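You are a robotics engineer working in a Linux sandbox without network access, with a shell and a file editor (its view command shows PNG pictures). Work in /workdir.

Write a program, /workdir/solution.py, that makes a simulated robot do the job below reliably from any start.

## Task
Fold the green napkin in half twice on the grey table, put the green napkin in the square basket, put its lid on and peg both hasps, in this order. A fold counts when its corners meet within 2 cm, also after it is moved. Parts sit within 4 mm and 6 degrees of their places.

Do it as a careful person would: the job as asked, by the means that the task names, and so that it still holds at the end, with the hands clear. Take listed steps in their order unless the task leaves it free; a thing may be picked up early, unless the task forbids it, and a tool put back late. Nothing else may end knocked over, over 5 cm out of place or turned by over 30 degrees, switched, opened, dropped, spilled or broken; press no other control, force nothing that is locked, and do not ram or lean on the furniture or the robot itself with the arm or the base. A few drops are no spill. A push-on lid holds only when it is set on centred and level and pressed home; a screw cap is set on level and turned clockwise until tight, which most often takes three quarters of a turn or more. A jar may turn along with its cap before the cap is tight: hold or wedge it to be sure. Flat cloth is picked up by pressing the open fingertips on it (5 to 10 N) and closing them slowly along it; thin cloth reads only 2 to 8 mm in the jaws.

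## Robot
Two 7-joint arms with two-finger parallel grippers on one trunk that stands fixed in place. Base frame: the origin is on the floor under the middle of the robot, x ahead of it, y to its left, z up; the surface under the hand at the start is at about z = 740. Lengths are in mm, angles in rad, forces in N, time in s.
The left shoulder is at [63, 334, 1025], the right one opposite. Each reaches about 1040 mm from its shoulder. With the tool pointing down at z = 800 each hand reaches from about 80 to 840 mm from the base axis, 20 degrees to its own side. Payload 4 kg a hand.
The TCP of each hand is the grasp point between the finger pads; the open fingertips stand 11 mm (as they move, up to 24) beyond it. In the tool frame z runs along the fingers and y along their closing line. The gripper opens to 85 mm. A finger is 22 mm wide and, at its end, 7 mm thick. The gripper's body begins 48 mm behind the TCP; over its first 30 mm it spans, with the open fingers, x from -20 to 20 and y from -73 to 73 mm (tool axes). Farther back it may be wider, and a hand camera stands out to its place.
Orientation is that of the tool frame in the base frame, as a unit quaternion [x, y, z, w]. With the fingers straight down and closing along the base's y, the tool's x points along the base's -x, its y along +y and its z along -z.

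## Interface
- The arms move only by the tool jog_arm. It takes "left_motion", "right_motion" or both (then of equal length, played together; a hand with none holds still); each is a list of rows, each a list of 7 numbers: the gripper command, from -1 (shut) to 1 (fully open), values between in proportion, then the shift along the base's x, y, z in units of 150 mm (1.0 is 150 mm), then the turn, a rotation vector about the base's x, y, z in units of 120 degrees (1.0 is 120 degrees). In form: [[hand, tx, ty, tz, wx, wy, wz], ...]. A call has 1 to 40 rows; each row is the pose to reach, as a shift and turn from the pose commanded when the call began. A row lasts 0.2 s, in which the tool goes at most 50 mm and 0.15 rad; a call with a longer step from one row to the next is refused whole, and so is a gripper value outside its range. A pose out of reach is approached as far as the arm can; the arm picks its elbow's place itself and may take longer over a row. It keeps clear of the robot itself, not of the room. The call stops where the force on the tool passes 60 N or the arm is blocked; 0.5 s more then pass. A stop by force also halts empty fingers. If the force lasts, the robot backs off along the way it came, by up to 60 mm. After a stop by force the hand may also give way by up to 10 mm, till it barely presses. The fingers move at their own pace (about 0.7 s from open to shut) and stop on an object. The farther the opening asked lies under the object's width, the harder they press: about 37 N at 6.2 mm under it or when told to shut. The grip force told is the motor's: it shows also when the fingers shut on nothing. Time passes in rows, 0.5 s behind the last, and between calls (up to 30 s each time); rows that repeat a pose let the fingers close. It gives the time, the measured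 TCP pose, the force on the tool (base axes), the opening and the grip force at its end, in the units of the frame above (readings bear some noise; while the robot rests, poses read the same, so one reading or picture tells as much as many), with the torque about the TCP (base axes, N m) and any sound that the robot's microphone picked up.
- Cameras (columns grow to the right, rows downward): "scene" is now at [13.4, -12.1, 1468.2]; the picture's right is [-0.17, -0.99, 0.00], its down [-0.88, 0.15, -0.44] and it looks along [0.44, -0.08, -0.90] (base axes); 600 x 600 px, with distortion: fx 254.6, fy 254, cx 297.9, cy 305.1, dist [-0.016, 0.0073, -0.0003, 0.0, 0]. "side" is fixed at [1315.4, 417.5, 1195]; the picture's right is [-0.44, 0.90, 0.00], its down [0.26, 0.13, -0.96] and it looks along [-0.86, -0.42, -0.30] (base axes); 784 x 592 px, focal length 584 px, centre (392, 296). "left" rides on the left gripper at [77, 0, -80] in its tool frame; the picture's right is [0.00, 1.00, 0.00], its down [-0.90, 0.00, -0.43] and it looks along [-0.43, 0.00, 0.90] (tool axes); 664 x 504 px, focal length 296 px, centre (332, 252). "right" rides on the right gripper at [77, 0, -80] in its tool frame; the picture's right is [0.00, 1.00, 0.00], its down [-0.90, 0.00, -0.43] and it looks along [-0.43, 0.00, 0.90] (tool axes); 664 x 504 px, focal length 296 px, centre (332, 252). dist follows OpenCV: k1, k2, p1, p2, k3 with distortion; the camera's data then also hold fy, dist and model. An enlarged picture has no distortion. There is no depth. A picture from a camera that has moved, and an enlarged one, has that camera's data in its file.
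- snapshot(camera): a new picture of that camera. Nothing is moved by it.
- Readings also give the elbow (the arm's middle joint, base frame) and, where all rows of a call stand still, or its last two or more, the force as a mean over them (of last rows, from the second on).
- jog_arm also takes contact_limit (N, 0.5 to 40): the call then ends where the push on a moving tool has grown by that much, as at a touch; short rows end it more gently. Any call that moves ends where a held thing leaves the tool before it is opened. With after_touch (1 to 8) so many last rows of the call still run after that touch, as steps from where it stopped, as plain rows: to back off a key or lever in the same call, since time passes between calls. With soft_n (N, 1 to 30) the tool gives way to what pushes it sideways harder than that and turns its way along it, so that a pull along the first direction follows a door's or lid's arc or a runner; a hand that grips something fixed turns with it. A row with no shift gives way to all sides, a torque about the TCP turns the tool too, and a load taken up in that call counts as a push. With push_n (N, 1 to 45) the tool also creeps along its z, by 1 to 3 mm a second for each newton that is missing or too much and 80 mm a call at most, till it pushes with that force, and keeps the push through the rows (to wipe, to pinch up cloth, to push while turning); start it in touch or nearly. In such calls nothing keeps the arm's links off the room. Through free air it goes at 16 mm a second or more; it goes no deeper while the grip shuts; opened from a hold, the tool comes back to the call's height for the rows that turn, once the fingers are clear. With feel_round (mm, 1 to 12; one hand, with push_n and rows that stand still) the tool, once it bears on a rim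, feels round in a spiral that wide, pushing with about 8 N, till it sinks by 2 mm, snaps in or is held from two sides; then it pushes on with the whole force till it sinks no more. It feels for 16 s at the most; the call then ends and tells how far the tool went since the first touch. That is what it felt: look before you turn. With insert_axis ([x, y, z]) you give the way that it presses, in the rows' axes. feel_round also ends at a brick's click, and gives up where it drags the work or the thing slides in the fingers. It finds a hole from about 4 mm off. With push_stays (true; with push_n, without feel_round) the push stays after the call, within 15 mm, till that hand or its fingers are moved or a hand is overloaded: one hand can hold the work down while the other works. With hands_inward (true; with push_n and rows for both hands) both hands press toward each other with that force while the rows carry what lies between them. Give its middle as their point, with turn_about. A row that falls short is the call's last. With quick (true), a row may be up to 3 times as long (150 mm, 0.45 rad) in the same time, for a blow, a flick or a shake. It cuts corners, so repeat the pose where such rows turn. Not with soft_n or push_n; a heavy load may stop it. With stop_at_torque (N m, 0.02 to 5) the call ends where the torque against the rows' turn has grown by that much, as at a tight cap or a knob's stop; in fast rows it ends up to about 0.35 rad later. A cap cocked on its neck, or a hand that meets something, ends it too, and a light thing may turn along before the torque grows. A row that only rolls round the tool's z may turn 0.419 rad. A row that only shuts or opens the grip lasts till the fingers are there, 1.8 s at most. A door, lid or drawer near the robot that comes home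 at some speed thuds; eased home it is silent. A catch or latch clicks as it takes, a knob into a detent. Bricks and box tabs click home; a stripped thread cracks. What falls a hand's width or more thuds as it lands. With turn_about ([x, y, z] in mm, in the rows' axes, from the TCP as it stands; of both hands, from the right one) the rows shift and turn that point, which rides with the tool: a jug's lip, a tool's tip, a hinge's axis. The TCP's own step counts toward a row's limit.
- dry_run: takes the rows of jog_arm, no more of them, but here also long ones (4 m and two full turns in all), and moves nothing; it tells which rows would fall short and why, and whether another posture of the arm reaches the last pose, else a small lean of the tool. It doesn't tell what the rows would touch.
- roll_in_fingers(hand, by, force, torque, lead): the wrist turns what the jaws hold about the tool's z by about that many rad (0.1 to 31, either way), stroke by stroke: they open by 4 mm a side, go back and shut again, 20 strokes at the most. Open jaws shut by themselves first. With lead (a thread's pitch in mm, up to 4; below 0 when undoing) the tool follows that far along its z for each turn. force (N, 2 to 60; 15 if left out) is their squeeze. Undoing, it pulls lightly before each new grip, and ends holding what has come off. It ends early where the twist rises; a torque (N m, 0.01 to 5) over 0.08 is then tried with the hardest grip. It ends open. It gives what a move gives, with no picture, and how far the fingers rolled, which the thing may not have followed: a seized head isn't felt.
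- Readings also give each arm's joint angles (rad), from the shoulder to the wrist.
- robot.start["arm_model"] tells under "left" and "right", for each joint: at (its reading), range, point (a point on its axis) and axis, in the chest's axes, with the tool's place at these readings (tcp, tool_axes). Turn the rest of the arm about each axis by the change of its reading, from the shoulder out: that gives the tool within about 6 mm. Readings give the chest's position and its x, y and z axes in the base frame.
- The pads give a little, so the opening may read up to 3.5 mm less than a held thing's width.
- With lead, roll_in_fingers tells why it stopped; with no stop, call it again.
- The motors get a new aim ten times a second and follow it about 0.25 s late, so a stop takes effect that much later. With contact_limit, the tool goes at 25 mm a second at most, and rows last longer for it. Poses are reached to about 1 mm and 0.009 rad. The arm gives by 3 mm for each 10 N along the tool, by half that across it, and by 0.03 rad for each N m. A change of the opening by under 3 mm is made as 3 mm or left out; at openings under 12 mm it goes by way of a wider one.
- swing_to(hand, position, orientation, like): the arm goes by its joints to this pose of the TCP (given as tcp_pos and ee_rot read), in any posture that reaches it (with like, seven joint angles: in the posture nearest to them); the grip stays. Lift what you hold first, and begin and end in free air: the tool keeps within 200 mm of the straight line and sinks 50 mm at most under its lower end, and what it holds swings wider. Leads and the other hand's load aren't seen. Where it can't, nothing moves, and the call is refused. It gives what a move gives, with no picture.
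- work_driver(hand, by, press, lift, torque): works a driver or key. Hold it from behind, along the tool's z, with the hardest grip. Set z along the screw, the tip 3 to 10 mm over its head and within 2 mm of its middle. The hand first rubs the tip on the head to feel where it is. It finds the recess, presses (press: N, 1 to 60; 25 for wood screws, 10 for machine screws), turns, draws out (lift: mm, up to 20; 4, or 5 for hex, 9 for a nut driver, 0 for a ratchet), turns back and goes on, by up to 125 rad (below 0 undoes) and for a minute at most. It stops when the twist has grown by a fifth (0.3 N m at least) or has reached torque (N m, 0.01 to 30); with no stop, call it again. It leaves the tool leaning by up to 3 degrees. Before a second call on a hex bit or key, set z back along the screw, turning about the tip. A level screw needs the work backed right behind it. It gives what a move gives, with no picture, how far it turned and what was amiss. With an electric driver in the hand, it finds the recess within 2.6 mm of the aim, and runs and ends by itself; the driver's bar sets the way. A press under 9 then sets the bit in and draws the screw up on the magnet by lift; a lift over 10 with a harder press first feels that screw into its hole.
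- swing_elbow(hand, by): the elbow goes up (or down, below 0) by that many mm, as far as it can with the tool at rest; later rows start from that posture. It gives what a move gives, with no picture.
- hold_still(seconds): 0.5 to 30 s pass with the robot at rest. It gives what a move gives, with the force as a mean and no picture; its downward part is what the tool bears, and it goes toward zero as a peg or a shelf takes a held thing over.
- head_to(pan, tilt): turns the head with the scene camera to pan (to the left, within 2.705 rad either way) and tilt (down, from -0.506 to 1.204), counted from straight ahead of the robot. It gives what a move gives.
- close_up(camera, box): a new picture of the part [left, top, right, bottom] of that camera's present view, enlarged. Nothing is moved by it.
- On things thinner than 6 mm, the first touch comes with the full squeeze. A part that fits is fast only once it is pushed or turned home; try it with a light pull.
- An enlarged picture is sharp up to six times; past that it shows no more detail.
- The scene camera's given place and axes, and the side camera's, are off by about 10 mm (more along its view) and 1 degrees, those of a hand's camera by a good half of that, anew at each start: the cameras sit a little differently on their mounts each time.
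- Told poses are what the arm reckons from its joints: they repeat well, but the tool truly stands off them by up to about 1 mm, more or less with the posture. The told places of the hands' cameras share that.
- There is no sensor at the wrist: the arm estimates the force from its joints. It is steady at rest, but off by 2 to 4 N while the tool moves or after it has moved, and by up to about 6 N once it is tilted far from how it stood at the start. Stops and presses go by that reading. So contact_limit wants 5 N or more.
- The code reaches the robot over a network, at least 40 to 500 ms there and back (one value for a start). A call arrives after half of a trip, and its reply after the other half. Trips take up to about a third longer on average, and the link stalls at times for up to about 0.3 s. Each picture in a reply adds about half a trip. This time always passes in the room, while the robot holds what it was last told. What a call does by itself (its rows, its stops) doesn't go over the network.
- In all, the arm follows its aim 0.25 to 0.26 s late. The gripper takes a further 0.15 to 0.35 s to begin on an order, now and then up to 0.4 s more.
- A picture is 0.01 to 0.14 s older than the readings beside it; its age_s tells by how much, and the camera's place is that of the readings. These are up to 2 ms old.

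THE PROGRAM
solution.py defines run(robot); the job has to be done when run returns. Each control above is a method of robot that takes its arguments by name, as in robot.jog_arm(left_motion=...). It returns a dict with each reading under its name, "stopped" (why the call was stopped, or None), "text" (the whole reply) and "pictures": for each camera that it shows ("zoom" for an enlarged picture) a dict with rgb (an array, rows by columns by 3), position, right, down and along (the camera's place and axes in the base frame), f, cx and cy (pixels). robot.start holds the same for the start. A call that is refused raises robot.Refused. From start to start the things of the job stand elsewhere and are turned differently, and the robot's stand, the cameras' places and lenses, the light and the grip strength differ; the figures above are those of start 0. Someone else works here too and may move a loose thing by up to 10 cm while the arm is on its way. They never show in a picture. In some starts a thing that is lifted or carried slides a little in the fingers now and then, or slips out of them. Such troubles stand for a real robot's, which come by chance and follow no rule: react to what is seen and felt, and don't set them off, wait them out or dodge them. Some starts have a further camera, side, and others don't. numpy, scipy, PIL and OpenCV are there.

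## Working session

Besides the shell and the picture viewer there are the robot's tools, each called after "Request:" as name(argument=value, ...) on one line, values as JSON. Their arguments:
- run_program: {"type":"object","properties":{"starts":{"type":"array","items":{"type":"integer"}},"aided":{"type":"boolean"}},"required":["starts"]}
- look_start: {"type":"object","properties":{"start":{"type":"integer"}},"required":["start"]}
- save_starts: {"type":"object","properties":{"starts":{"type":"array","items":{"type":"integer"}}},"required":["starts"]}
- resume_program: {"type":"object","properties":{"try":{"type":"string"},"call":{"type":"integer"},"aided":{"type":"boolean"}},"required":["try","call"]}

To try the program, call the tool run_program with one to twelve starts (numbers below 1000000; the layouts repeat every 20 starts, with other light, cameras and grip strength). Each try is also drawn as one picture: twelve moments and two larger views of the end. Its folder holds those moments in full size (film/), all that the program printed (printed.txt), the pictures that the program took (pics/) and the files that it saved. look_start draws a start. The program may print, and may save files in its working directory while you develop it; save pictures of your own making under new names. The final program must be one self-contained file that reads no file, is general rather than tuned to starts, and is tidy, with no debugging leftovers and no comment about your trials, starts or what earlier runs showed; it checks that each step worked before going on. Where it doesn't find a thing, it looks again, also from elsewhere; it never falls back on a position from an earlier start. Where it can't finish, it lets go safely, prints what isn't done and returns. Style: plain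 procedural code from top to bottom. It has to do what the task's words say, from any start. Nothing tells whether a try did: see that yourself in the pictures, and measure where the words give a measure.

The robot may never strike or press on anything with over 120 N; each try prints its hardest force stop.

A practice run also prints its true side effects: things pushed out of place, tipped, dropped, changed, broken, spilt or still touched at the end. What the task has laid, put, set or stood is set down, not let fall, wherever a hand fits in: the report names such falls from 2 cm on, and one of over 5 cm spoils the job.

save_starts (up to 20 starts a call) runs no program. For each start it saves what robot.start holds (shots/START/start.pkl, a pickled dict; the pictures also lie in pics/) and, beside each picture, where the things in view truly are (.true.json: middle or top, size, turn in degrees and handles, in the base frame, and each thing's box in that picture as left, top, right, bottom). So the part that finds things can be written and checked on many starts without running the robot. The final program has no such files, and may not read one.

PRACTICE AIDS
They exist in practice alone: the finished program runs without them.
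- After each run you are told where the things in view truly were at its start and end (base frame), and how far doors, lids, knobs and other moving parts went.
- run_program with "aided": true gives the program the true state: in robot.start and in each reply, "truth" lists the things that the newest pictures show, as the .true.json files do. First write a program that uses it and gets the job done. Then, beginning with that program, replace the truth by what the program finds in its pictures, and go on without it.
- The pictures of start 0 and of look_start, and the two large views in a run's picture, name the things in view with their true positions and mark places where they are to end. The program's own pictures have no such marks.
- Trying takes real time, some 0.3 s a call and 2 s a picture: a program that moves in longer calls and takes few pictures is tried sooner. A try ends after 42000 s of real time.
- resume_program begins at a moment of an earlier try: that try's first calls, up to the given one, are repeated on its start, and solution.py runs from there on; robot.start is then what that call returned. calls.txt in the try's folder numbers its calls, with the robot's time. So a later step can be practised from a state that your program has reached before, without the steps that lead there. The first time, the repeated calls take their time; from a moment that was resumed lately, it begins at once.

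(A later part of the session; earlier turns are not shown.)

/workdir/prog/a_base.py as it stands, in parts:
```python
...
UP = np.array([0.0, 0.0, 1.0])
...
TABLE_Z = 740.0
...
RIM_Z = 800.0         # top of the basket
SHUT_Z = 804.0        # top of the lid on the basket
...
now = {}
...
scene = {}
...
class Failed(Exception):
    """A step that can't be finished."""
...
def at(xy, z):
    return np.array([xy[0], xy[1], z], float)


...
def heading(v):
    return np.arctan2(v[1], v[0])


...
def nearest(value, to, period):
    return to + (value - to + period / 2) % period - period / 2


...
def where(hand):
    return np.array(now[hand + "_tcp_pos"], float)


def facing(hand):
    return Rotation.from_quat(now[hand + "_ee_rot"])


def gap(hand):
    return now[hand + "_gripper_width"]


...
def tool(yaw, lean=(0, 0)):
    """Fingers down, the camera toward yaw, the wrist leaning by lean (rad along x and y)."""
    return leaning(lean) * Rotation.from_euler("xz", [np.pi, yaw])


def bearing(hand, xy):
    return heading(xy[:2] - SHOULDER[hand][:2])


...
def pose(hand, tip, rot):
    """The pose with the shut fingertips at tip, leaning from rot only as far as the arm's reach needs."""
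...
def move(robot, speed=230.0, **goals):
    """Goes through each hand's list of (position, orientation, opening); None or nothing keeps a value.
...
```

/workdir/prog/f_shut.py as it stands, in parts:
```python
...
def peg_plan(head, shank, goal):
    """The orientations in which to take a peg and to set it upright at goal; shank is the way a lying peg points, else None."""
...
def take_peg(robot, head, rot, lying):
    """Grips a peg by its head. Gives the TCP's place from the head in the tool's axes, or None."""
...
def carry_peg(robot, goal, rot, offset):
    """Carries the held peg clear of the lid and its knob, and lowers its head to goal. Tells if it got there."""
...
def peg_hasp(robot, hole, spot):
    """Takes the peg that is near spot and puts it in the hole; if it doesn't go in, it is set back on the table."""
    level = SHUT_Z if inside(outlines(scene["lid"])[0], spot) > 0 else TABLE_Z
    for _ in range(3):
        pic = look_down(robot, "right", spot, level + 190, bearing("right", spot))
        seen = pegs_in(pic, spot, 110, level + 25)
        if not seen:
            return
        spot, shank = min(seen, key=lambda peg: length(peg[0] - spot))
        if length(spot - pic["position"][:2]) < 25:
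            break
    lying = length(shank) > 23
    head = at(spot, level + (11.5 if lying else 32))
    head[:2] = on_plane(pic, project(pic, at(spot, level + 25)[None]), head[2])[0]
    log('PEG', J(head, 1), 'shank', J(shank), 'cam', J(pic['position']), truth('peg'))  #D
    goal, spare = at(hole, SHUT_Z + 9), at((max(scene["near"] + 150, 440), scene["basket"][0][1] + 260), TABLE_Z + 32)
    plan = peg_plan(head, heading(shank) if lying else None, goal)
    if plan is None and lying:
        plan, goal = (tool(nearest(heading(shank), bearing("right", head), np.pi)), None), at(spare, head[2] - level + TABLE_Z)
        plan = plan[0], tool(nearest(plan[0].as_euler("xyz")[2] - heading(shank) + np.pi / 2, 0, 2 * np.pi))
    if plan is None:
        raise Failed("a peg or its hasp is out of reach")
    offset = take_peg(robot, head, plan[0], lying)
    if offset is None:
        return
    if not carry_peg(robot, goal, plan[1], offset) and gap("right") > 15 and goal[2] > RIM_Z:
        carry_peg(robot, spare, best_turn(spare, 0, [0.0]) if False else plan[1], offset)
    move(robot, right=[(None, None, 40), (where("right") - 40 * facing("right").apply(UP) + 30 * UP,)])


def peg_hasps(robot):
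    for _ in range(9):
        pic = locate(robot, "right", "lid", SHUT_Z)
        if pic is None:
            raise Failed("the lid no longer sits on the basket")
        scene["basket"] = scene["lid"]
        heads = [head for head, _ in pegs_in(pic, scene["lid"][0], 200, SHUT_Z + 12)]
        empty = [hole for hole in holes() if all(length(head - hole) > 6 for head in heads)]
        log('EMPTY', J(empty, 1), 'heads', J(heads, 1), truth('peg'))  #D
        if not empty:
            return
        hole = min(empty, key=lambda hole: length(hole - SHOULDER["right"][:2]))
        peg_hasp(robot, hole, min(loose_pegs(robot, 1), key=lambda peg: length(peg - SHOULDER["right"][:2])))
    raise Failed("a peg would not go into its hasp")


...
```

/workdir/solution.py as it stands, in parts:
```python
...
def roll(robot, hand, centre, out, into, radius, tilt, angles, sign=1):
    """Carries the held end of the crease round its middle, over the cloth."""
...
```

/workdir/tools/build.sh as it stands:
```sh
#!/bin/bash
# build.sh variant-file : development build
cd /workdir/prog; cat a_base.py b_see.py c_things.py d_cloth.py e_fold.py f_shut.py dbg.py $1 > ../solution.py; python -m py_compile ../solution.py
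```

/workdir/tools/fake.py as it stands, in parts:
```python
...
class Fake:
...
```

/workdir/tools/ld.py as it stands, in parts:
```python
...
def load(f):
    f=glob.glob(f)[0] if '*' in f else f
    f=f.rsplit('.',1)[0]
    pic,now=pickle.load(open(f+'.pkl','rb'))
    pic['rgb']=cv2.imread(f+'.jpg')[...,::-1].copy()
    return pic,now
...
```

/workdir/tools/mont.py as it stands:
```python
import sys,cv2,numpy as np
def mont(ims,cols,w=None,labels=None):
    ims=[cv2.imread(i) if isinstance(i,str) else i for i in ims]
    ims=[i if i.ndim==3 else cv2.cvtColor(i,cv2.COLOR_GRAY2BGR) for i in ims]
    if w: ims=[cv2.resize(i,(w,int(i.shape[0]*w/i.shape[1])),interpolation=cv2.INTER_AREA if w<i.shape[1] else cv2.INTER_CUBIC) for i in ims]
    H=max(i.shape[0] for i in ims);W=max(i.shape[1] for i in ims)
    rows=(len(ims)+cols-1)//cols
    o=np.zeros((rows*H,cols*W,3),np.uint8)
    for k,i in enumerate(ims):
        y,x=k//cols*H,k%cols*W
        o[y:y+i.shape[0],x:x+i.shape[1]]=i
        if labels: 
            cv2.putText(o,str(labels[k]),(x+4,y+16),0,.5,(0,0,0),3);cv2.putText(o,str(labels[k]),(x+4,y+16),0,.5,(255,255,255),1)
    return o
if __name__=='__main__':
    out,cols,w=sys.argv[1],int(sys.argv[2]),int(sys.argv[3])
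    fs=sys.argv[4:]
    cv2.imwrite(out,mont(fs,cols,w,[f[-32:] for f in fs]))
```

```bash
cd /workdir; cat tools/fake.py; cat tools/off.py; cat tools/ld.py; ls src runs | head -80
```

```text
"""A kinematic stand-in for the robot: checks rows, reach and plain errors."""
import numpy as np, pickle
from scipy.spatial.transform import Rotation as R
class Refused(Exception): pass
class Fake:
    Refused=Refused
    def __init__(s,k,truth=None):
        s.start=pickle.load(open(f'/workdir/shots/{k}/start.pkl','rb')); s.st={k:v for k,v in s.start.items()}; s.st['stopped']=None
        if truth: s.st['truth']=s.start['truth']=truth
        s.bad=[]
    def out(s): return dict(s.st)
    def jog_arm(s,**kw):
        n=[len(kw[k]) for k in kw if k.endswith('_motion')]; assert len(set(n))==1 and 1<=n[0]<=40,n
        for h,sg in (('left',1),('right',-1)):
            m=kw.get(h+'_motion')
            if not m: continue
            p0=np.array(s.st[h+'_tcp_pos'],float); r0=R.from_quat(s.st[h+'_ee_rot']); p,r=p0,r0
            for row in m:
                q=p0+150*np.array(row[1:4]); t=R.from_rotvec(np.radians(120)*np.array(row[4:]))*r0
                assert np.linalg.norm(q-p)<=50 and (t*r.inv()).magnitude()<=0.15,(h,np.linalg.norm(q-p),(t*r.inv()).magnitude())
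                p,r=q,t; S=np.array([60,335*sg,1025]); d=np.linalg.norm(p-309.5*r.apply([0,0,1])-S)
                x=r.apply([1,0,0]); dy=(np.arctan2(x[1],x[0])-np.arctan2(*(p-S)[1::-1])+np.pi)%(2*np.pi)-np.pi
                if not 250<d<732 or (abs(dy)>2.8 and s.st['t']>3): s.bad.append((h,round(s.st['t'],1),p.round().tolist(),round(d),round(dy,2)))
            s.st[h+'_tcp_pos']=p.round(1).tolist(); s.st[h+'_ee_rot']=r.as_quat().tolist(); s.st[h+'_gripper_width']=max(2.3,(m[-1][0]+1)*42.5)
        s.st['t']+=0.2*n[0]+0.7
        return s.out()
    def swing_to(s,hand,position,orientation,like=None):
        s.st[hand+'_tcp_pos']=position; s.st[hand+'_ee_rot']=orientation; s.st['t']+=3; return s.out()
    def hold_still(s,seconds): s.st['t']+=seconds; return s.out()
    def snapshot(s,camera): return s.out()
import sys; sys.path.insert(0,'/workdir/tools')
from ld import *
log=lambda *a:None
for f in ('a_base','b_see'): exec(open(f'/workdir/prog/{f}.py').read())
exec(open('/workdir/src/cals.py').read())
CAL6=pickle.load(open('/workdir/v/cal006.pkl','rb')); S6=[0,2,4,5,7,11,12,14,15,16,17,19]
J=lambda a,n=0:str((np.round(a,n) if n else np.round(a).astype(int)).tolist()).replace(' ','')
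def files(run,s,pat): return sorted(glob.glob(f'/workdir/runs/{run}_start{s}/p*{pat}.jpg'),key=lambda f:int(f.split('/')[-1][1:].split('_')[0]))
def get(run,s,pat,n=0):
    f=files(run,s,pat)[n]; pic,st=load(f); h='left' if '_left_' in f else 'right'
    e=CAL6[s,h] if run=='006' else np.array(CALS[s][h])
    return dict(corrected(pic,e),white=white_in(load(files(run,s,h+'_*')[0])[0])),st
import pickle,cv2,numpy as np,glob,sys
sys.path.insert(0,'/workdir/tools')
from mont import mont
def load(f):
    f=glob.glob(f)[0] if '*' in f else f
    f=f.rsplit('.',1)[0]
    pic,now=pickle.load(open(f+'.pkl','rb'))
    pic['rgb']=cv2.imread(f+'.jpg')[...,::-1].copy()
    return pic,now
def tr(now,name='green napkin'):
    for t in now.get('truth',[]):
        if t['name']==name: return t
runs:
002_start0
003_start0
003_start3
003_start9
004_start0
004_start1
004_start10
004_start11
004_start2
004_start3
004_start4
004_start5
004_start6
004_start7
004_start8
004_start9
005_start0
005_start1
005_start10
005_start11
005_start13
005_start15
005_start3
005_start4
005_start6
005_start7
005_start8
005_start9
006_start0
006_start11
006_start12
006_start14
006_start15
006_start16
006_start17
006_start19
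006_start2
006_start4
006_start5
006_start7
007_start0
007_start1
007_start10
007_start12
007_start13
007_start16
007_start19
007_start3
007_start4
007_start6
007_start8
007_start9
008_start0
009_start0
010_start0
011_start0
012_start0
013_start0
014_start0
015_start0
016_start0
017_start0
018_start0
019_start0
020_start0
021_start0
022_start0
022_start1
022_start10
022_start12
022_start13
022_start16
022_start19
022_start3
022_start4
022_start6
022_start8
022_start9
024_start13
```

```bash
cd /workdir; python - <<'E'
import re
s=open('prog/f_shut.py').read()
a=s.index("    goal, spare = at(hole")
b=s.index("def peg_hasps(robot):")
s=s[:a]+'''    goal, spare = at(hole, SHUT_Z + 9), np.array([max(scene["near"] + 150, 440), scene["basket"][0][1] + 270])
    plan = peg_plan(head, heading(shank) if lying else None, goal)
    if plan is None and lying:
        goal, take = at(spare, TABLE_Z + 11.5), pose("right", head, tool(nearest(heading(shank), bearing("right", head), np.pi)))[1]
        plan = take, Rotation.from_euler("z", bearing("right", spare) - np.pi / 2 - heading(shank)) * take
    if plan is None:
        raise Failed("a peg or its hasp is out of reach")
    offset = take_peg(robot, head, plan[0], lying)
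    if offset is None:
        return
    if not carry_peg(robot, goal, plan[1], offset) and gap("right") > 15 and goal[2] > RIM_Z:
        carry_peg(robot, at(spare, TABLE_Z + 32), plan[1], offset)
    move(robot, right=[(None, None, 40), (where("right") - 40 * facing("right").apply(UP) + 30 * UP,)])


'''+s[b:]
s=s.replace('''    """Takes the peg that is near spot and puts it in the hole; if it doesn't go in, it is set back on the table."""''','''    """Takes the peg that is near spot and puts it in the hole; if it doesn't go in, it is set back on the table.

    A peg that lies so that the hand can't set it upright is only laid down anew, a better way round.
    """''')
open('prog/f_shut.py','w').write(s)
s=open('tools/ld.py').read()
s=s.replace("pic,now=pickle.load(open(f+'.pkl','rb'))","pic,now,*rest=pickle.load(open(f+'.pkl','rb'))\n    if rest: now['scene']=rest[0]")
open('tools/ld.py','w').write(s)
E
cat > prog/v_a.py <<'E'
def variant(k):
    return dict(fix=[(65, 48, 90)], fixes=0, limit=420, run=290, lean0=0.15, lean1=0.45, tilt=0.35, attempts=2, slack=0)
E
tools/build.sh v_a.py; python - <<'E'
import json,pickle
print(open('/workdir/shots/0/pics/000_scene.true.json').read()[:2500] if __import__('os').path.exists('/workdir/shots/0/pics/000_scene.true.json') else __import__('os').listdir('/workdir/shots/0'))
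E
```

```text
{"time_s": 0.0, "things": [{"name": "green napkin", "centre": [549.0, -29.0, 759.0], "corners": [[681.0, 85.0, 741.0], [661.0, 101.0, 741.0], [452.0, -64.0, 754.0], [576.0, -165.0, 741.0]], "top_z": 807.0, "own_corners": [[519.0, -17.0, 741.0], [460.0, -105.0, 741.0], [591.0, -159.0, 741.0], [664.0, 84.0, 741.0]], "lies_open": 0.33, "box": [241, 234, 315, 285]}, {"name": "grey table", "top": [635.0, -140.0, 740.0], "size": [1340.0, 690.0], "yaw": -90.0}, {"name": "square basket", "top": [550.0, -334.0, 745.0], "size": [224.0, 224.0], "yaw": -77.0}, {"name": "plaited basket", "centre": [550.0, -334.0, 770.0], "size": [236.0, 304.0, 60.0], "yaw": -77.0, "tilt": 0, "foot_top_z": [740.0, 800.0], "box": [319, 209, 414, 289]}, {"name": "plaited lid", "centre": [472.0, 316.0, 759.0], "size": [236.0, 304.0, 38.0], "yaw": -21.0, "tilt": 0, "foot_top_z": [740.0, 778.0], "box": [130, 259, 225, 334]}, {"name": "basket peg", "centre": [317.0, -258.0, 760.0], "size": [23.0, 23.0, 40.0], "yaw": -106.0, "tilt": 0, "foot_top_z": [740.0, 780.0], "box": [356, 304, 365, 314]}, {"name": "basket peg", "centre": [328.0, -425.0, 760.0], "size": [23.0, 23.0, 40.0], "yaw": -88.0, "tilt": 0, "foot_top_z": [740.0, 780.0], "box": [404, 294, 414, 304]}, {"name": "folded blue t-shirt", "centre": [481.0, -605.0, 771.0], "size": [189.0, 229.0, 21.0], "yaw": -89.0, "tilt": 0, "foot_top_z": [761.0, 782.0], "box": [410, 228, 479, 282]}, {"name": "folded blue t-shirt", "centre": [480.0, -613.0, 750.0], "size": [189.0, 229.0, 21.0], "yaw": -91.0, "tilt": 0, "foot_top_z": [738.0, 762.0], "box": [411, 240, 476, 285]}]}
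```

```bash
cd /workdir; cat > tools/dry.py <<'E'
"""Dry run with stubbed perception: finds plain errors and poses out of reach."""
import sys,os,json,traceback; sys.path.insert(0,'/workdir/tools')
import numpy as np, fake
os.makedirs('/tmp/dry',exist_ok=True); os.chdir('/tmp/dry')
src=open('/workdir/solution.py').read()
for k in (map(int,sys.argv[1:]) if len(sys.argv)>1 else range(20)):
    G={}; exec(compile(src,'solution.py','exec'),G); g=type('o',(),G)
    T=json.load(open(f'/workdir/shots/{k}/pics/000_scene.true.json'))['things']
    th=lambda n:[t for t in T if t['name']==n]
    W=dict(lid=(np.array(th('plaited lid')[0]['centre'][:2]),np.radians(th('plaited lid')[0]['yaw']+90)),basket=(np.array(th('plaited basket')[0]['centre'][:2]),np.radians(th('plaited basket')[0]['yaw']+90)),pegs=[np.array(t['centre'][:2]) for t in th('basket peg')],stage='flat')
    r=fake.Fake(k); r.start.pop('truth',None)
    def photo(robot,hand):
        rot=G['facing'](hand); return dict(rgb=np.zeros((504,664,3),np.uint8),position=G['where'](hand)+rot.apply([77,0,-80]),right=rot.apply([0,1,0]),down=rot.apply([-.9,0,-.43]),along=rot.apply([-.43,0,.9]),f=296,cx=332,cy=252,white=np.ones(3))
    G['photo']=photo
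    def find_plaited(robot,hand,top):
        G['look_down'](robot,hand,np.array([540,G['SIDE'][hand]*260]),1090); return W['lid' if hand=='left' else 'basket'][0]
    G['find_plaited']=find_plaited; G['mount_error']=lambda *a:np.zeros(6)
    G['plaited_in']=lambda pic,guess,top:((lambda t:(t[0],G['nearest'](t[1],0,np.pi)))(W['basket' if top==800 else 'lid']),238,1)
    G['knob_in']=lambda pic,guess,z:W['lid'][0]
    G['pegs_in']=lambda pic,c,half,z:[(p,np.array([5,0])) for p in W['pegs'] if np.abs(p-c).max()<half]
    cl=G['carry_lid']
    def carry_lid(robot,hand,xy,yaw,top):
        W['g']=25; W['z']=781; W['z2']=top+29; d=cl(robot,hand,xy,yaw,top); W['lid']=G['scene']['lid']; W['g']=2.4; W['z']=None; return d
    G['carry_lid']=carry_lid
    tp=G['take_peg']
    def take_peg(robot,head,rot,lying):
        W['g']=22; W['z']=None; W['i']=np.argmin([np.linalg.norm(p-head[:2]) for p in W['pegs']]); return tp(robot,head,rot,lying)
    G['take_peg']=take_peg
    cp=G['carry_peg']
    def carry_peg(robot,goal,rot,offset): W['pegs'][W['i']]=goal[:2]; return cp(robot,goal,rot,offset)
    G['carry_peg']=carry_peg
    ja=r.jog_arm
    def jog(**kw):
        o=ja(**kw)
        for h in ('left','right'):
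            r.st[h+'_gripper_width']=max(r.st[h+'_gripper_width'],W.get('g',2.4))
            if 'contact_limit' in kw and W.get('z') and h+'_motion' in kw:
                r.st[h+'_tcp_pos'][2]=W['z'] if kw[h+'_motion'][0][0]>-.9 else W['z2']
        return r.out()
    r.jog_arm=jog
    sq=lambda c,yaw,s:np.concatenate([np.linspace(a,b,200) for a,b in zip(G['rectangle'](c,yaw,s,s),np.roll(G['rectangle'](c,yaw,s,s),1,0))])
    N=[0]
    def survey(robot,aside=0.):
        c=np.array([480,G['scene']['lane']+aside]); G['move'](robot,**{h:[G['pose'](h,G['at'](c+(0,G['SIDE'][h]*130),1026),G['tool'](G['SIDE'][h]*np.pi/2))+(50,)] for h in G['HANDS']})
        v={h:photo(robot,h) for h in G['HANDS']}; N[0]+=1; lane=G['scene']['lane']
        if aside: return sq(np.array([W['fold']+70,lane+88]),0,178),v
        if N[0]<3: return sq(np.array([480,lane]),0.3*N[0],300),v
        return sq(np.array([480,lane]),0.02,352),v
    G['survey']=survey
    G['on_pattern']=lambda pic,guess,*a:(np.array(guess,float),0.1)
    fa=G['fold_across']
    def fold_across(robot,m):
        h=fa(robot,m); W['fold']=h['middle'][0]; return h
    G['fold_across']=fold_across
    def cloth_in(pic,c,half,z):
        m=np.zeros((2*half+1,)*2,bool)
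        if half==120: m[:124,:124]=1
        else: m[half-88:half+88,half-88:half+88]=1
        return m
    G['cloth_in']=cloth_in
    G['scatter']=lambda *a:10
    try: G['run'](r)
    except Exception: traceback.print_exc()
    G['LOG'].close(); L=open('log.txt').read()
    seen=set(); bad=[b for b in r.bad if (b[0],b[1]) not in seen and not seen.add((b[0],b[1]))]
    print(k,'t=%.0f'%r.st['t'],'done',L.count('DONE'),'lane %.0f'%G['scene']['lane'],bad)
E
python tools/dry.py 2>&1 | tail -40; cat /tmp/dry/log.txt | cut -c1-170
```

```text
0 t=214 done 3 lane 23 []
1 t=212 done 3 lane 74 []
2 t=214 done 3 lane 9 []
3 t=211 done 3 lane 69 []
4 t=217 done 3 lane 95 []
5 t=214 done 3 lane -28 []
6 t=212 done 3 lane 31 []
7 t=215 done 3 lane 3 []
8 t=214 done 3 lane 25 []
9 t=202 done 3 lane 52 []
10 t=215 done 3 lane 29 []
11 t=215 done 3 lane 116 []
12 t=218 done 3 lane 149 []
13 t=215 done 3 lane 60 []
14 t=217 done 3 lane 76 []
15 t=216 done 3 lane 110 []
16 t=213 done 3 lane 135 [('left', 80.7, [303.0, 306.0, 769.0], 250, np.float64(-1.45))]
17 t=220 done 3 lane 98 []
18 t=215 done 3 lane 77 []
19 t=214 done 3 lane -98 []
   0 layout 19 {'fix': [(65, 48, 90)], 'fixes': 0, 'limit': 420, 'run': 290, 'lean0': 0.15, 'lean1': 0.45, 'tilt': 0.35, 'attempts': 2, 'slack': 0}
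  20 LOCATE basket 800.0 [564.0,-446.0] -8.0 side 238.0 seen 1.00 T 
  22 PEGS [[319,-372],[364,-504]] T 
  24 LOCATE lid 752.0 [487.0,236.0] 19.0 side 238.0 seen 1.00 T 
  26 KNOB [0.0,0.0]
  28 SHORT left [15.  0.] [487,236,766] [0.422, 0.833, -0.723, 0.677, 0.522, 1.747, 2.285] carry_lid
  29 knob wall=0 l [487.0,236.0,789.0] F[0,0,0] w25.0 g0 q7 2.3
  32 touch -0.3 wall=0 l [487.0,235.3,781.0] F[0,0,0] w25.0 g0 q7 2.3
  35 LOCATE lid 752.0 [487.0,235.3] 0.0 side 238.0 seen 1.00 T 
  38 SHAPE area 0.73 [-52,-52,-52,-52] stray 0 T 
  38 HOLD ('left', 'right') [588,-64] span 274 line 1.87 {'right'} 1.0
  45 PINCH wall=0 l [547.3,67.2,772.7] F[0,0,0] w2.4 g0 q7 2.3 | r [628.7,-195.9,772.7] F[0,0,0] w2.4 g0 q7 -2.6
  54 laid wall=0 l [617.0,73.0,769.3] F[0,0,0] w2.4 g0 q7 2.3 | r [617.0,-268.5,769.3] F[0,0,0] w2.4 g0 q7 -2.6
  60 SHAPE area 0.73 [-52,-52,-52,-52] stray 0 T 
  60 HOLD ('left', 'right') [395,-167] span 256 line 2.14 {'right', 'left'} -1.0
  70 PINCH wall=0 l [325.8,-58.2,772.7] F[0,0,0] w2.4 g0 q7 2.3 | r [464.5,-275.2,772.7] F[0,0,0] w2.4 g0 q7 -2.6
  80 laid wall=0 l [407.0,73.0,769.3] F[0,0,0] w2.4 g0 q7 2.3 | r [407.0,-268.4,769.3] F[0,0,0] w2.4 g0 q7 -2.6
  90 SHAPE area 1.00 [0,0,0,0] stray 0 T 
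  90 FLAT missing [0,0,0,0,0,0,0,0] sides [352,352,352,352] skew 0 [[652,82],[659,-270],[308,-277],[301,75]] [15,15]
  97 PINCH wall=0 l [476.8,60.0,772.3] F[0,0,0] w2.4 g0 q7 2.3 | r [483.2,-255.4,772.3] F[0,0,0] w2.4 g0 q7 -2.6
 109 FOLD1 under [679,78] off [0,0] beyond [3,3] contrast 0.10 layers [[0,176],[0,176],[0,176],[0,176]] T 
 116 ROLL angle -0.100 top-under [14,-14] contrast 0.10 turn -0.150 scatter 10 T 
 117 ROLL angle -0.250 top-under [40,-40] contrast 0.10 turn -0.150 scatter 10 T 
 118 ROLL angle -0.400 top-under [67,-67] contrast 0.10 turn -0.150 scatter 10 T 
 119 ROLL angle -0.550 top-under [93,-93] contrast 0.10 turn -0.150 scatter 10 T 
 125 LOCATE basket 800.0 [564.0,-446.0] -8.0 side 238.0 seen 1.00 T 
 128 PACKET share 1.02 contrast 0.10 beyond [4,4] top [675,76] lie -0.00 tip -0 T 
 139 SCOOP wall=0 l [540.0,213.9,1021.3] F[0,0,0] w50.0 g0 q7 2.3 | r [531.4,-68.4,768.2] F[0,0,0] w2.4 g0 q7 -2.6
 149 HAULED wall=0 l [540.0,213.9,1021.3] F[0,0,0] w50.0 g0 q7 2.3 | r [494.0,-498.8,777.3] F[0,0,0] w2.4 g0 q7 -2.6
 153 LOCATE basket 800.0 [564.0,-446.0] -8.0 side 238.0 seen 1.00 T 
 153 PACKET share 0.99 contrast 0.10 beyond [4,4] top [647,-363] lie 0.00 tip 4 T 
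 153 DONE folding the napkin and putting it in the basket t=153
 156 LOCATE lid 752.0 [487.0,235.3] 0.0 side 238.0 seen 1.00 T 
 157 KNOB [0.0,0.0]
 160 SHORT left [15.  0.] [487,235,766] [0.422, 0.833, -0.723, 0.677, 0.522, 1.747, 2.285] carry_lid
 161 knob wall=0 l [487.0,235.3,789.0] F[0,0,0] w25.0 g0 q7 2.3
 164 touch -0.3 wall=0 l [464.0,-50.0,781.0] F[0,0,0] w25.0 g0 q7 2.3
 167 LOCATE lid 752.0 [464.0,-50.0] -8.0 side 238.0 seen 1.00 T 
 171 LOCATE basket 800.0 [564.0,-446.0] -8.0 side 238.0 seen 1.00 T 
 173 LOCATE lid 752.0 [464.0,-50.0] -8.0 side 238.0 seen 1.00 T 
 175 KNOB [0.0,0.0]
 177 SHORT right [15.  0.] [464,-50,766] [0.138, 0.164, 0.656, 1.536, -0.099, 1.477, -2.62] carry_lid
 178 knob wall=0 r [464.0,-50.0,789.0] F[0,0,0] w25.0 g0 q7 -2.6
 182 touch -0.3 wall=0 r [564.0,-446.0,833.0] F[0,0,0] w25.0 g0 q7 -2.6
 185 LOCATE lid 804.0 [564.0,-446.0] -8.0 side 238.0 seen 1.00 T 
 185 DONE putting the lid on t=185
 186 LOCATE lid 804.0 [564.0,-446.0] -8.0 side 238.0 seen 1.00 T 
 186 EMPTY [[430.3,-427.2],[697.7,-464.8]] heads [] T 
 188 PEGS [[319,-372],[364,-504]] T 
 189 PEG [319.3,-372.0,772.0] shank [5,0] cam [329,-373,1018] T 
 192 peg wall=0 r [321.5,-372.4,786.8] F[0,0,0] w22.0 g0 q7 -2.6
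 195 touch -8.0 wall=0 r [432.5,-427.9,823.8] F[0,0,0] w22.0 g0 q7 -2.6
 198 LOCATE lid 804.0 [564.0,-446.0] -8.0 side 238.0 seen 1.00 T 
 198 EMPTY [[697.7,-464.8]] heads [[430.3,-427.2]] T 
 200 PEGS [[364,-504]] T 
 202 PEG [364.0,-504.0,772.0] shank [5,0] cam [364,-504,1023] T 
 205 peg wall=0 r [364.0,-504.0,787.0] F[0,0,0] w22.0 g0 q7 -2.6
 209 touch -8.0 wall=0 r [697.7,-464.8,824.0] F[0,0,0] w22.0 g0 q7 -2.6
 212 LOCATE lid 804.0 [564.0,-446.0] -8.0 side 238.0 seen 1.00 T 
 212 EMPTY [] heads [[430.3,-427.2],[697.7,-464.8]] T 
 212 DONE pegging the hasps t=212
```

```bash
cd /workdir; cat > prog/v_a.py <<'E'
def variant(k):
    i = [0, 1, 2, 3, 4, 5, 7, 9, 12, 14, 15, 19].index(k)
    return dict(fix=[(65, 48, 90), (55, 44, 90), (75, 50, 110)], fixes=i, limit=400, run=290, lean0=(0.0, 0.3)[i % 2], lean1=0.45, tilt=(0.35, 0.2)[i // 2 % 2], attempts=2, slack=0)
E
tools/build.sh v_a.py; python tools/dry.py 0 1 2 3 4
```

```text
0 t=214 done 3 lane 23 []
1 t=212 done 3 lane 74 []
2 t=214 done 3 lane 9 []
3 t=211 done 3 lane 69 []
4 t=217 done 3 lane 95 []
```

Request:
run_program(starts=[0,1,2,3,4,5,7,9,12,14,15,19], aided=true)

```text
start 0: the program ran to its end; ended at 446 s after 277 calls; force stops 0; side effects: none; picture: runs/044_start0/film.png
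truly, at the start (base frame, mm): green napkin middle [549.0, -29.0, 759.0], its own corners [[519.0, -17.0, 741.0], [460.0, -105.0, 741.0], [591.0, -159.0, 741.0], [664.0, 84.0, 741.0]], 33% lying open; grey table top [635.0, -140.0, 740.0], turned -90.0 degrees; square basket top [550.0, -334.0, 745.0], turned -77.0 degrees; plaited basket middle [550.0, -334.0, 770.0], turned -77.0 degrees; plaited lid middle [472.0, 316.0, 759.0], turned -21.0 degrees; basket peg middle [317.0, -258.0, 760.0], turned -106.0 degrees; basket peg middle [328.0, -425.0, 760.0], turned -88.0 degrees; folded blue t-shirt middle [481.0, -605.0, 771.0], turned -89.0 degrees; folded blue t-shirt middle [480.0, -613.0, 750.0], turned -91.0 degrees
truly, at the end (base frame, mm): green napkin middle [534.0, 24.0, 744.0], its own corners [[435.0, 204.0, 741.0], [347.0, -124.0, 741.0], [687.0, -160.0, 741.0], [683.0, 146.0, 741.0]], 84% lying open; grey table top [635.0, -140.0, 740.0], turned -90.0 degrees; square basket top [550.0, -334.0, 745.0], turned -77.0 degrees; plaited basket middle [550.0, -334.0, 770.0], turned -77.0 degrees; plaited lid middle [475.0, 355.0, 759.0], turned -90.0 degrees; basket peg middle [317.0, -258.0, 760.0], turned -106.0 degrees; basket peg middle [328.0, -425.0, 760.0], turned -88.0 degrees
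Stopped: time. Not done: folding the napkin and putting it in the basket, putting the lid on, pegging the hasps.

start 1: the program ran to its end; ended at 406 s after 192 calls; force stops 0; side effects: none; picture: runs/044_start1/film.png
truly, at the start (base frame, mm): green napkin middle [577.0, 64.0, 759.0], its own corners [[541.0, 78.0, 741.0], [473.0, -6.0, 773.0], [640.0, -43.0, 741.0], [623.0, 178.0, 741.0]], 30% lying open; grey table top [635.0, -90.0, 740.0], turned -90.0 degrees; square basket top [571.0, -274.0, 745.0], turned -82.0 degrees; plaited basket middle [571.0, -274.0, 770.0], turned -82.0 degrees; plaited lid middle [495.0, 358.0, 759.0], turned 107.0 degrees; basket peg middle [336.0, -244.0, 760.0], turned -100.0 degrees; basket peg middle [335.0, -392.0, 760.0], turned -70.0 degrees; folded blue t-shirt middle [481.0, -555.0, 771.0], turned -89.0 degrees; folded blue t-shirt middle [480.0, -563.0, 750.0], turned -91.0 degrees
truly, at the end (base frame, mm): green napkin middle [557.0, 60.0, 752.0], its own corners [[562.0, 79.0, 741.0], [327.0, 86.0, 741.0], [556.0, 6.0, 741.0], [749.0, -40.0, 747.0]], 39% lying open; grey table top [635.0, -90.0, 740.0], turned -90.0 degrees; square basket top [571.0, -274.0, 745.0], turned -82.0 degrees; plaited basket middle [571.0, -274.0, 770.0], turned -82.0 degrees; plaited lid middle [502.0, 407.0, 759.0], turned 90.0 degrees; basket peg middle [336.0, -244.0, 760.0], turned -100.0 degrees; basket peg middle [335.0, -392.0, 760.0], turned -70.0 degrees
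Stopped: time. Not done: folding the napkin and putting it in the basket, putting the lid on, pegging the hasps.

start 2: the program ran to its end; ended at 181 s after 121 calls; force stops 0; side effects: none; picture: runs/044_start2/film.png
truly, at the start (base frame, mm): green napkin middle [503.0, -96.0, 760.0], its own corners [[466.0, -87.0, 741.0], [404.0, -176.0, 768.0], [572.0, -212.0, 741.0], [565.0, -17.0, 741.0]], 30% lying open; grey table top [585.0, -190.0, 740.0], turned -90.0 degrees; square basket top [474.0, -359.0, 745.0], turned 178.0 degrees; plaited basket middle [474.0, -359.0, 770.0], turned 178.0 degrees; plaited lid middle [437.0, 256.0, 759.0], turned -118.0 degrees; basket peg middle [293.0, -307.0, 760.0], turned -96.0 degrees; basket peg middle [299.0, -487.0, 760.0], turned -54.0 degrees; folded blue t-shirt middle [431.0, -655.0, 771.0], turned -89.0 degrees; folded blue t-shirt middle [430.0, -663.0, 750.0], turned -91.0 degrees; small yellow t-shirt middle [793.0, -681.0, 772.0], its own corners (two of the hem, then the upper outer ends) [[714.0, -686.0, 741.0], [786.0, -677.0, 741.0], [842.0, -779.0, 741.0], [738.0, -604.0, 741.0]], the middle of its top edge [877.0, -703.0, 745.0], 20% lying open
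truly, at the end (base frame, mm): green napkin middle [529.0, -1.0, 745.0], its own corners [[361.0, 167.0, 741.0], [355.0, -48.0, 741.0], [655.0, -133.0, 741.0], [697.0, 107.0, 741.0]], 73% lying open; grey table top [585.0, -190.0, 740.0], turned -90.0 degrees; square basket top [474.0, -359.0, 745.0], turned 178.0 degrees; plaited basket middle [474.0, -359.0, 770.0], turned 178.0 degrees; plaited lid middle [432.0, 342.0, 759.0], turned -90.0 degrees; basket peg middle [293.0, -307.0, 760.0], turned -96.0 degrees; basket peg middle [299.0, -487.0, 760.0], turned -54.0 degrees
Stopped: the napkin is not in sight. Not done: folding the napkin and putting it in the basket, putting the lid on, pegging the hasps.

start 3: the program ran to its end; ended at 146 s after 100 calls; force stops 0; side effects: none; picture: runs/044_start3/film.png
truly, at the start (base frame, mm): green napkin middle [521.0, 63.0, 760.0], its own corners [[479.0, 77.0, 741.0], [425.0, 8.0, 741.0], [584.0, -25.0, 741.0], [581.0, 173.0, 741.0]], 32% lying open; grey table top [585.0, -90.0, 740.0], turned -90.0 degrees; square basket top [500.0, -276.0, 745.0], turned -84.0 degrees; plaited basket middle [500.0, -276.0, 770.0], turned -84.0 degrees; plaited lid middle [429.0, 355.0, 759.0], turned -77.0 degrees; basket peg middle [278.0, -239.0, 760.0], turned -99.0 degrees; basket peg middle [301.0, -356.0, 760.0], turned -96.0 degrees; folded blue t-shirt middle [431.0, -555.0, 771.0], turned -89.0 degrees; folded blue t-shirt middle [430.0, -563.0, 750.0], turned -91.0 degrees; small yellow t-shirt middle [793.0, -581.0, 772.0], its own corners (two of the hem, then the upper outer ends) [[714.0, -585.0, 741.0], [786.0, -577.0, 741.0], [842.0, -679.0, 741.0], [738.0, -504.0, 741.0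]], the middle of its top edge [877.0, -603.0, 745.0], 20% lying open
truly, at the end (base frame, mm): green napkin middle [521.0, 63.0, 760.0], its own corners [[479.0, 77.0, 741.0], [425.0, 8.0, 741.0], [584.0, -25.0, 741.0], [581.0, 173.0, 741.0]], 32% lying open; grey table top [585.0, -90.0, 740.0], turned -90.0 degrees; square basket top [500.0, -276.0, 745.0], turned -84.0 degrees; plaited basket middle [500.0, -276.0, 770.0], turned -84.0 degrees; plaited lid middle [433.0, 400.0, 759.0], turned -90.0 degrees; basket peg middle [278.0, -239.0, 760.0], turned -99.0 degrees; basket peg middle [301.0, -356.0, 760.0], turned -96.0 degrees; folded blue t-shirt middle [431.0, -555.0, 771.0], turned -89.0 degrees; folded blue t-shirt middle [430.0, -563.0, 750.0], turned -91.0 degrees
Stopped: the napkin is not in sight. Not done: folding the napkin and putting it in the basket, putting the lid on, pegging the hasps.

start 4: the program ran to its end; ended at 449 s after 228 calls; force stops 0; side effects: none; picture: runs/044_start4/film.png
truly, at the start (base frame, mm): green napkin middle [530.0, -9.0, 758.0], its own corners [[501.0, 0.0, 741.0], [434.0, -81.0, 741.0], [612.0, -126.0, 741.0], [640.0, 124.0, 741.0]], 37% lying open; grey table top [635.0, -90.0, 740.0], turned -90.0 degrees; square basket top [572.0, -274.0, 745.0], turned -7.0 degrees; plaited basket middle [572.0, -274.0, 770.0], turned -7.0 degrees; plaited lid middle [464.0, 422.0, 759.0], turned -149.0 degrees; basket peg middle [333.0, -222.0, 760.0], turned -105.0 degrees; basket peg middle [326.0, -348.0, 760.0], turned -72.0 degrees; folded blue t-shirt middle [481.0, -555.0, 771.0], turned -89.0 degrees; folded blue t-shirt middle [480.0, -563.0, 750.0], turned -91.0 degrees
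truly, at the end (base frame, mm): green napkin middle [538.0, 93.0, 741.0], its own corners [[359.0, -83.0, 743.0], [715.0, -86.0, 742.0], [717.0, 269.0, 741.0], [377.0, 253.0, 741.0]], 100% lying open; grey table top [635.0, -90.0, 740.0], turned -90.0 degrees; square basket top [572.0, -274.0, 745.0], turned -7.0 degrees; plaited basket middle [572.0, -274.0, 770.0], turned -7.0 degrees; plaited lid middle [462.0, 427.0, 759.0], turned -90.0 degrees; basket peg middle [333.0, -222.0, 760.0], turned -105.0 degrees; basket peg middle [326.0, -348.0, 760.0], turned -72.0 degrees
Stopped: time. Not done: folding the napkin and putting it in the basket, putting the lid on, pegging the hasps.

start 5: the program ran to its end; ended at 429 s after 201 calls; force stops 0; side effects: none; picture: runs/044_start5/film.png
truly, at the start (base frame, mm): green napkin middle [636.0, -98.0, 762.0], its own corners [[593.0, -81.0, 741.0], [535.0, -171.0, 769.0], [680.0, -165.0, 741.0], [667.0, -22.0, 741.0]], 27% lying open; grey table top [685.0, -190.0, 740.0], turned -90.0 degrees; square basket top [611.0, -371.0, 745.0], turned -95.0 degrees; plaited basket middle [611.0, -371.0, 770.0], turned -95.0 degrees; plaited lid middle [538.0, 281.0, 759.0], turned -93.0 degrees; basket peg middle [406.0, -317.0, 760.0], turned -92.0 degrees; basket peg middle [367.0, -447.0, 760.0], turned -85.0 degrees; folded blue t-shirt middle [531.0, -655.0, 771.0], turned -89.0 degrees; folded blue t-shirt middle [530.0, -663.0, 750.0], turned -91.0 degrees
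truly, at the end (base frame, mm): green napkin middle [492.0, -56.0, 747.0], its own corners [[516.0, -131.0, 741.0], [408.0, 114.0, 740.0], [690.0, 4.0, 747.0], [488.0, -247.0, 741.0]], 55% lying open; grey table top [685.0, -190.0, 740.0], turned -90.0 degrees; square basket top [611.0, -371.0, 745.0], turned -95.0 degrees; plaited basket middle [611.0, -371.0, 770.0], turned -95.0 degrees; plaited lid middle [522.0, 308.0, 759.0], turned -89.0 degrees; basket peg middle [406.0, -317.0, 760.0], turned -92.0 degrees; basket peg middle [367.0, -447.0, 760.0], turned -85.0 degrees
Stopped: time. Not done: folding the napkin and putting it in the basket, putting the lid on, pegging the hasps.

start 7: the program ran to its end; ended at 480 s after 241 calls; force stops 0; side effects: none; picture: runs/044_start7/film.png
truly, at the start (base frame, mm): green napkin middle [480.0, -50.0, 759.0], its own corners [[446.0, -35.0, 742.0], [374.0, -96.0, 741.0], [546.0, -136.0, 741.0], [570.0, 68.0, 741.0]], 36% lying open; grey table top [585.0, -190.0, 740.0], turned -90.0 degrees; square basket top [497.0, -365.0, 745.0], turned 178.0 degrees; plaited basket middle [497.0, -365.0, 770.0], turned 178.0 degrees; plaited lid middle [437.0, 277.0, 759.0], turned 145.0 degrees; basket peg middle [310.0, -307.0, 760.0], turned -127.0 degrees; basket peg middle [286.0, -498.0, 760.0], turned -88.0 degrees; folded blue t-shirt middle [431.0, -655.0, 771.0], turned -89.0 degrees; folded blue t-shirt middle [430.0, -663.0, 750.0], turned -91.0 degrees; small yellow t-shirt middle [793.0, -681.0, 772.0], its own corners (two of the hem, then the upper outer ends) [[714.0, -686.0, 741.0], [786.0, -677.0, 741.0], [842.0, -779.0, 741.0], [738.0, -604.0, 741.0]], the middle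 of its top edge [877.0, -703.0, 745.0], 20% lying open
truly, at the end (base frame, mm): green napkin middle [404.0, 0.0, 752.0], its own corners [[572.0, 66.0, 741.0], [288.0, 42.0, 743.0], [296.0, 39.0, 741.0], [318.0, 40.0, 740.0]], 28% lying open; grey table top [585.0, -190.0, 740.0], turned -90.0 degrees; square basket top [497.0, -365.0, 745.0], turned 178.0 degrees; plaited basket middle [497.0, -365.0, 770.0], turned 178.0 degrees; plaited lid middle [439.0, 337.0, 759.0], turned 90.0 degrees; basket peg middle [310.0, -307.0, 760.0], turned -127.0 degrees; basket peg middle [286.0, -498.0, 760.0], turned -88.0 degrees; folded blue t-shirt middle [431.0, -655.0, 771.0], turned -89.0 degrees
Stopped: time. Not done: folding the napkin and putting it in the basket, putting the lid on, pegging the hasps.

start 9: the program ran to its end; ended at 423 s after 217 calls; force stops 0; side effects: none; picture: runs/044_start9/film.png
truly, at the start (base frame, mm): green napkin middle [568.0, 9.0, 759.0], its own corners [[525.0, 31.0, 741.0], [459.0, -59.0, 749.0], [600.0, -146.0, 741.0], [663.0, 107.0, 741.0]], 34% lying open; grey table top [635.0, -90.0, 740.0], turned -90.0 degrees; square basket top [577.0, -287.0, 745.0], turned -87.0 degrees; plaited basket middle [577.0, -287.0, 770.0], turned -87.0 degrees; plaited lid middle [487.0, 410.0, 759.0], turned -106.0 degrees; basket peg middle [343.0, -225.0, 760.0], turned -59.0 degrees; basket peg middle [358.0, -392.0, 760.0], turned -69.0 degrees; folded blue t-shirt middle [481.0, -555.0, 771.0], turned -89.0 degrees; folded blue t-shirt middle [480.0, -563.0, 750.0], turned -91.0 degrees
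truly, at the end (base frame, mm): green napkin middle [538.0, 53.0, 741.0], its own corners [[714.0, 230.0, 741.0], [359.0, 228.0, 741.0], [386.0, -119.0, 741.0], [694.0, -106.0, 741.0]], 98% lying open; grey table top [635.0, -90.0, 740.0], turned -90.0 degrees; square basket top [577.0, -287.0, 745.0], turned -87.0 degrees; plaited basket middle [577.0, -287.0, 770.0], turned -87.0 degrees; plaited lid middle [487.0, 410.0, 759.0], turned -106.0 degrees; basket peg middle [343.0, -225.0, 760.0], turned -59.0 degrees; basket peg middle [358.0, -392.0, 760.0], turned -69.0 degrees
Stopped: time. Not done: folding the napkin and putting it in the basket, putting the lid on, pegging the hasps.

start 12: the program ran to its end; ended at 167 s after 90 calls; force stops 0; side effects: none; picture: runs/044_start12/film.png
truly, at the start (base frame, mm): green napkin middle [551.0, 123.0, 760.0], its own corners [[523.0, 160.0, 741.0], [444.0, 95.0, 741.0], [570.0, -26.0, 741.0], [627.0, 196.0, 741.0]], 31% lying open; grey table top [685.0, -40.0, 740.0], turned -90.0 degrees; square basket top [615.0, -208.0, 745.0], turned -103.0 degrees; plaited basket middle [615.0, -208.0, 770.0], turned -103.0 degrees; plaited lid middle [530.0, 414.0, 759.0], turned 172.0 degrees; basket peg middle [407.0, -184.0, 760.0], turned -91.0 degrees; basket peg middle [406.0, -340.0, 760.0], turned -95.0 degrees; folded blue t-shirt middle [531.0, -505.0, 771.0], turned -89.0 degrees; folded blue t-shirt middle [530.0, -513.0, 750.0], turned -91.0 degrees
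truly, at the end (base frame, mm): green napkin middle [551.0, 123.0, 760.0], its own corners [[523.0, 160.0, 741.0], [444.0, 95.0, 741.0], [570.0, -26.0, 741.0], [627.0, 196.0, 741.0]], 31% lying open; grey table top [685.0, -40.0, 740.0], turned -90.0 degrees; square basket top [615.0, -208.0, 745.0], turned -103.0 degrees; plaited basket middle [615.0, -208.0, 770.0], turned -103.0 degrees; plaited lid middle [521.0, 478.0, 759.0], turned 91.0 degrees; basket peg middle [407.0, -184.0, 760.0], turned -91.0 degrees; basket peg middle [406.0, -340.0, 760.0], turned -95.0 degrees; folded blue t-shirt middle [531.0, -505.0, 771.0], turned -89.0 degrees
Stopped: the napkin is not in sight. Not done: folding the napkin and putting it in the basket, putting the lid on, pegging the hasps.

start 14: the program ran to its end; ended at 478 s after 231 calls; force stops 0; side effects: none; picture: runs/044_start14/film.png
truly, at the start (base frame, mm): green napkin middle [475.0, -41.0, 760.0], its own corners [[439.0, -23.0, 741.0], [367.0, -67.0, 742.0], [518.0, -159.0, 741.0], [560.0, 29.0, 741.0]], 31% lying open; grey table top [635.0, -140.0, 740.0], turned -90.0 degrees; square basket top [574.0, -292.0, 745.0], turned 11.0 degrees; plaited basket middle [574.0, -292.0, 770.0], turned 11.0 degrees; plaited lid middle [464.0, 329.0, 759.0], turned 13.0 degrees; basket peg middle [361.0, -279.0, 760.0], turned -98.0 degrees; basket peg middle [326.0, -399.0, 760.0], turned -118.0 degrees; folded blue t-shirt middle [481.0, -605.0, 771.0], turned -89.0 degrees; folded blue t-shirt middle [480.0, -613.0, 750.0], turned -91.0 degrees
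truly, at the end (base frame, mm): green napkin middle [552.0, 60.0, 749.0], its own corners [[466.0, 87.0, 753.0], [443.0, 96.0, 741.0], [674.0, 58.0, 749.0], [541.0, 67.0, 742.0]], 38% lying open; grey table top [635.0, -140.0, 740.0], turned -90.0 degrees; square basket top [574.0, -292.0, 745.0], turned 11.0 degrees; plaited basket middle [574.0, -292.0, 770.0], turned 11.0 degrees; plaited lid middle [471.0, 408.0, 759.0], turned 90.0 degrees; basket peg middle [361.0, -279.0, 760.0], turned -98.0 degrees; basket peg middle [326.0, -399.0, 760.0], turned -118.0 degrees; folded blue t-shirt middle [481.0, -605.0, 771.0], turned -89.0 degrees; folded blue t-shirt middle [480.0, -613.0, 750.0], turned -91.0 degrees
Stopped: time. Not done: folding the napkin and putting it in the basket, putting the lid on, pegging the hasps.

start 15: the program ran to its end; ended at 410 s after 230 calls; force stops 1, the hardest at 60 N; side effects: none; picture: runs/044_start15/film.png
truly, at the start (base frame, mm): green napkin middle [423.0, -6.0, 760.0], its own corners [[390.0, 26.0, 741.0], [313.0, -36.0, 741.0], [475.0, -99.0, 741.0], [523.0, 46.0, 741.0]], 31% lying open; grey table top [585.0, -90.0, 740.0], turned -90.0 degrees; square basket top [472.0, -259.0, 745.0], turned -10.0 degrees; plaited basket middle [472.0, -259.0, 770.0], turned -10.0 degrees; plaited lid middle [429.0, 356.0, 759.0], turned -162.0 degrees; basket peg middle [274.0, -224.0, 760.0], turned -123.0 degrees; basket peg middle [296.0, -369.0, 760.0], turned -88.0 degrees; folded blue t-shirt middle [431.0, -555.0, 771.0], turned -89.0 degrees; folded blue t-shirt middle [430.0, -563.0, 750.0], turned -91.0 degrees
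truly, at the end (base frame, mm): green napkin middle [546.0, 138.0, 743.0], its own corners [[365.0, -24.0, 745.0], [708.0, -8.0, 742.0], [719.0, 303.0, 741.0], [417.0, 265.0, 741.0]], 85% lying open; grey table top [585.0, -90.0, 740.0], turned -90.0 degrees; square basket top [472.0, -259.0, 745.0], turned -10.0 degrees; plaited basket middle [472.0, -259.0, 770.0], turned -10.0 degrees; plaited lid middle [427.0, 444.0, 759.0], turned -90.0 degrees; basket peg middle [274.0, -224.0, 760.0], turned -123.0 degrees; basket peg middle [296.0, -369.0, 760.0], turned -88.0 degrees
Stopped: time. Not done: folding the napkin and putting it in the basket, putting the lid on, pegging the hasps.

start 19: the program ran to its end; ended at 242 s after 129 calls; force stops 0; side effects: none; picture: runs/044_start19/film.png
truly, at the start (base frame, mm): green napkin middle [567.0, -49.0, 757.0], its own corners [[529.0, -41.0, 741.0], [466.0, -95.0, 741.0], [631.0, -156.0, 741.0], [656.0, 64.0, 741.0]], 35% lying open; grey table top [635.0, -240.0, 740.0], turned -90.0 degrees; square basket top [564.0, -446.0, 745.0], turned -98.0 degrees; plaited basket middle [564.0, -446.0, 770.0], turned -98.0 degrees; plaited lid middle [487.0, 236.0, 759.0], turned -71.0 degrees; basket peg middle [319.0, -372.0, 760.0], turned -88.0 degrees; basket peg middle [364.0, -504.0, 760.0], turned -86.0 degrees; folded blue t-shirt middle [481.0, -705.0, 771.0], turned -89.0 degrees; folded blue t-shirt middle [480.0, -713.0, 750.0], turned -91.0 degrees
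truly, at the end (base frame, mm): green napkin middle [561.0, 55.0, 750.0], its own corners [[613.0, 46.0, 741.0], [773.0, 111.0, 741.0], [641.0, 122.0, 741.0], [341.0, 69.0, 741.0]], 47% lying open; grey table top [635.0, -240.0, 740.0], turned -90.0 degrees; square basket top [564.0, -446.0, 745.0], turned -98.0 degrees; plaited basket middle [564.0, -446.0, 770.0], turned -98.0 degrees; plaited lid middle [485.0, 235.0, 759.0], turned -90.0 degrees; basket peg middle [319.0, -372.0, 760.0], turned -88.0 degrees; basket peg middle [364.0, -504.0, 760.0], turned -86.0 degrees; folded blue t-shirt middle [481.0, -705.0, 771.0], turned -89.0 degrees; folded blue t-shirt middle [480.0, -713.0, 750.0], turned -91.0 degrees
Stopped: the napkin is not in sight. Not done: folding the napkin and putting it in the basket, putting the lid on, pegging the hasps.
```

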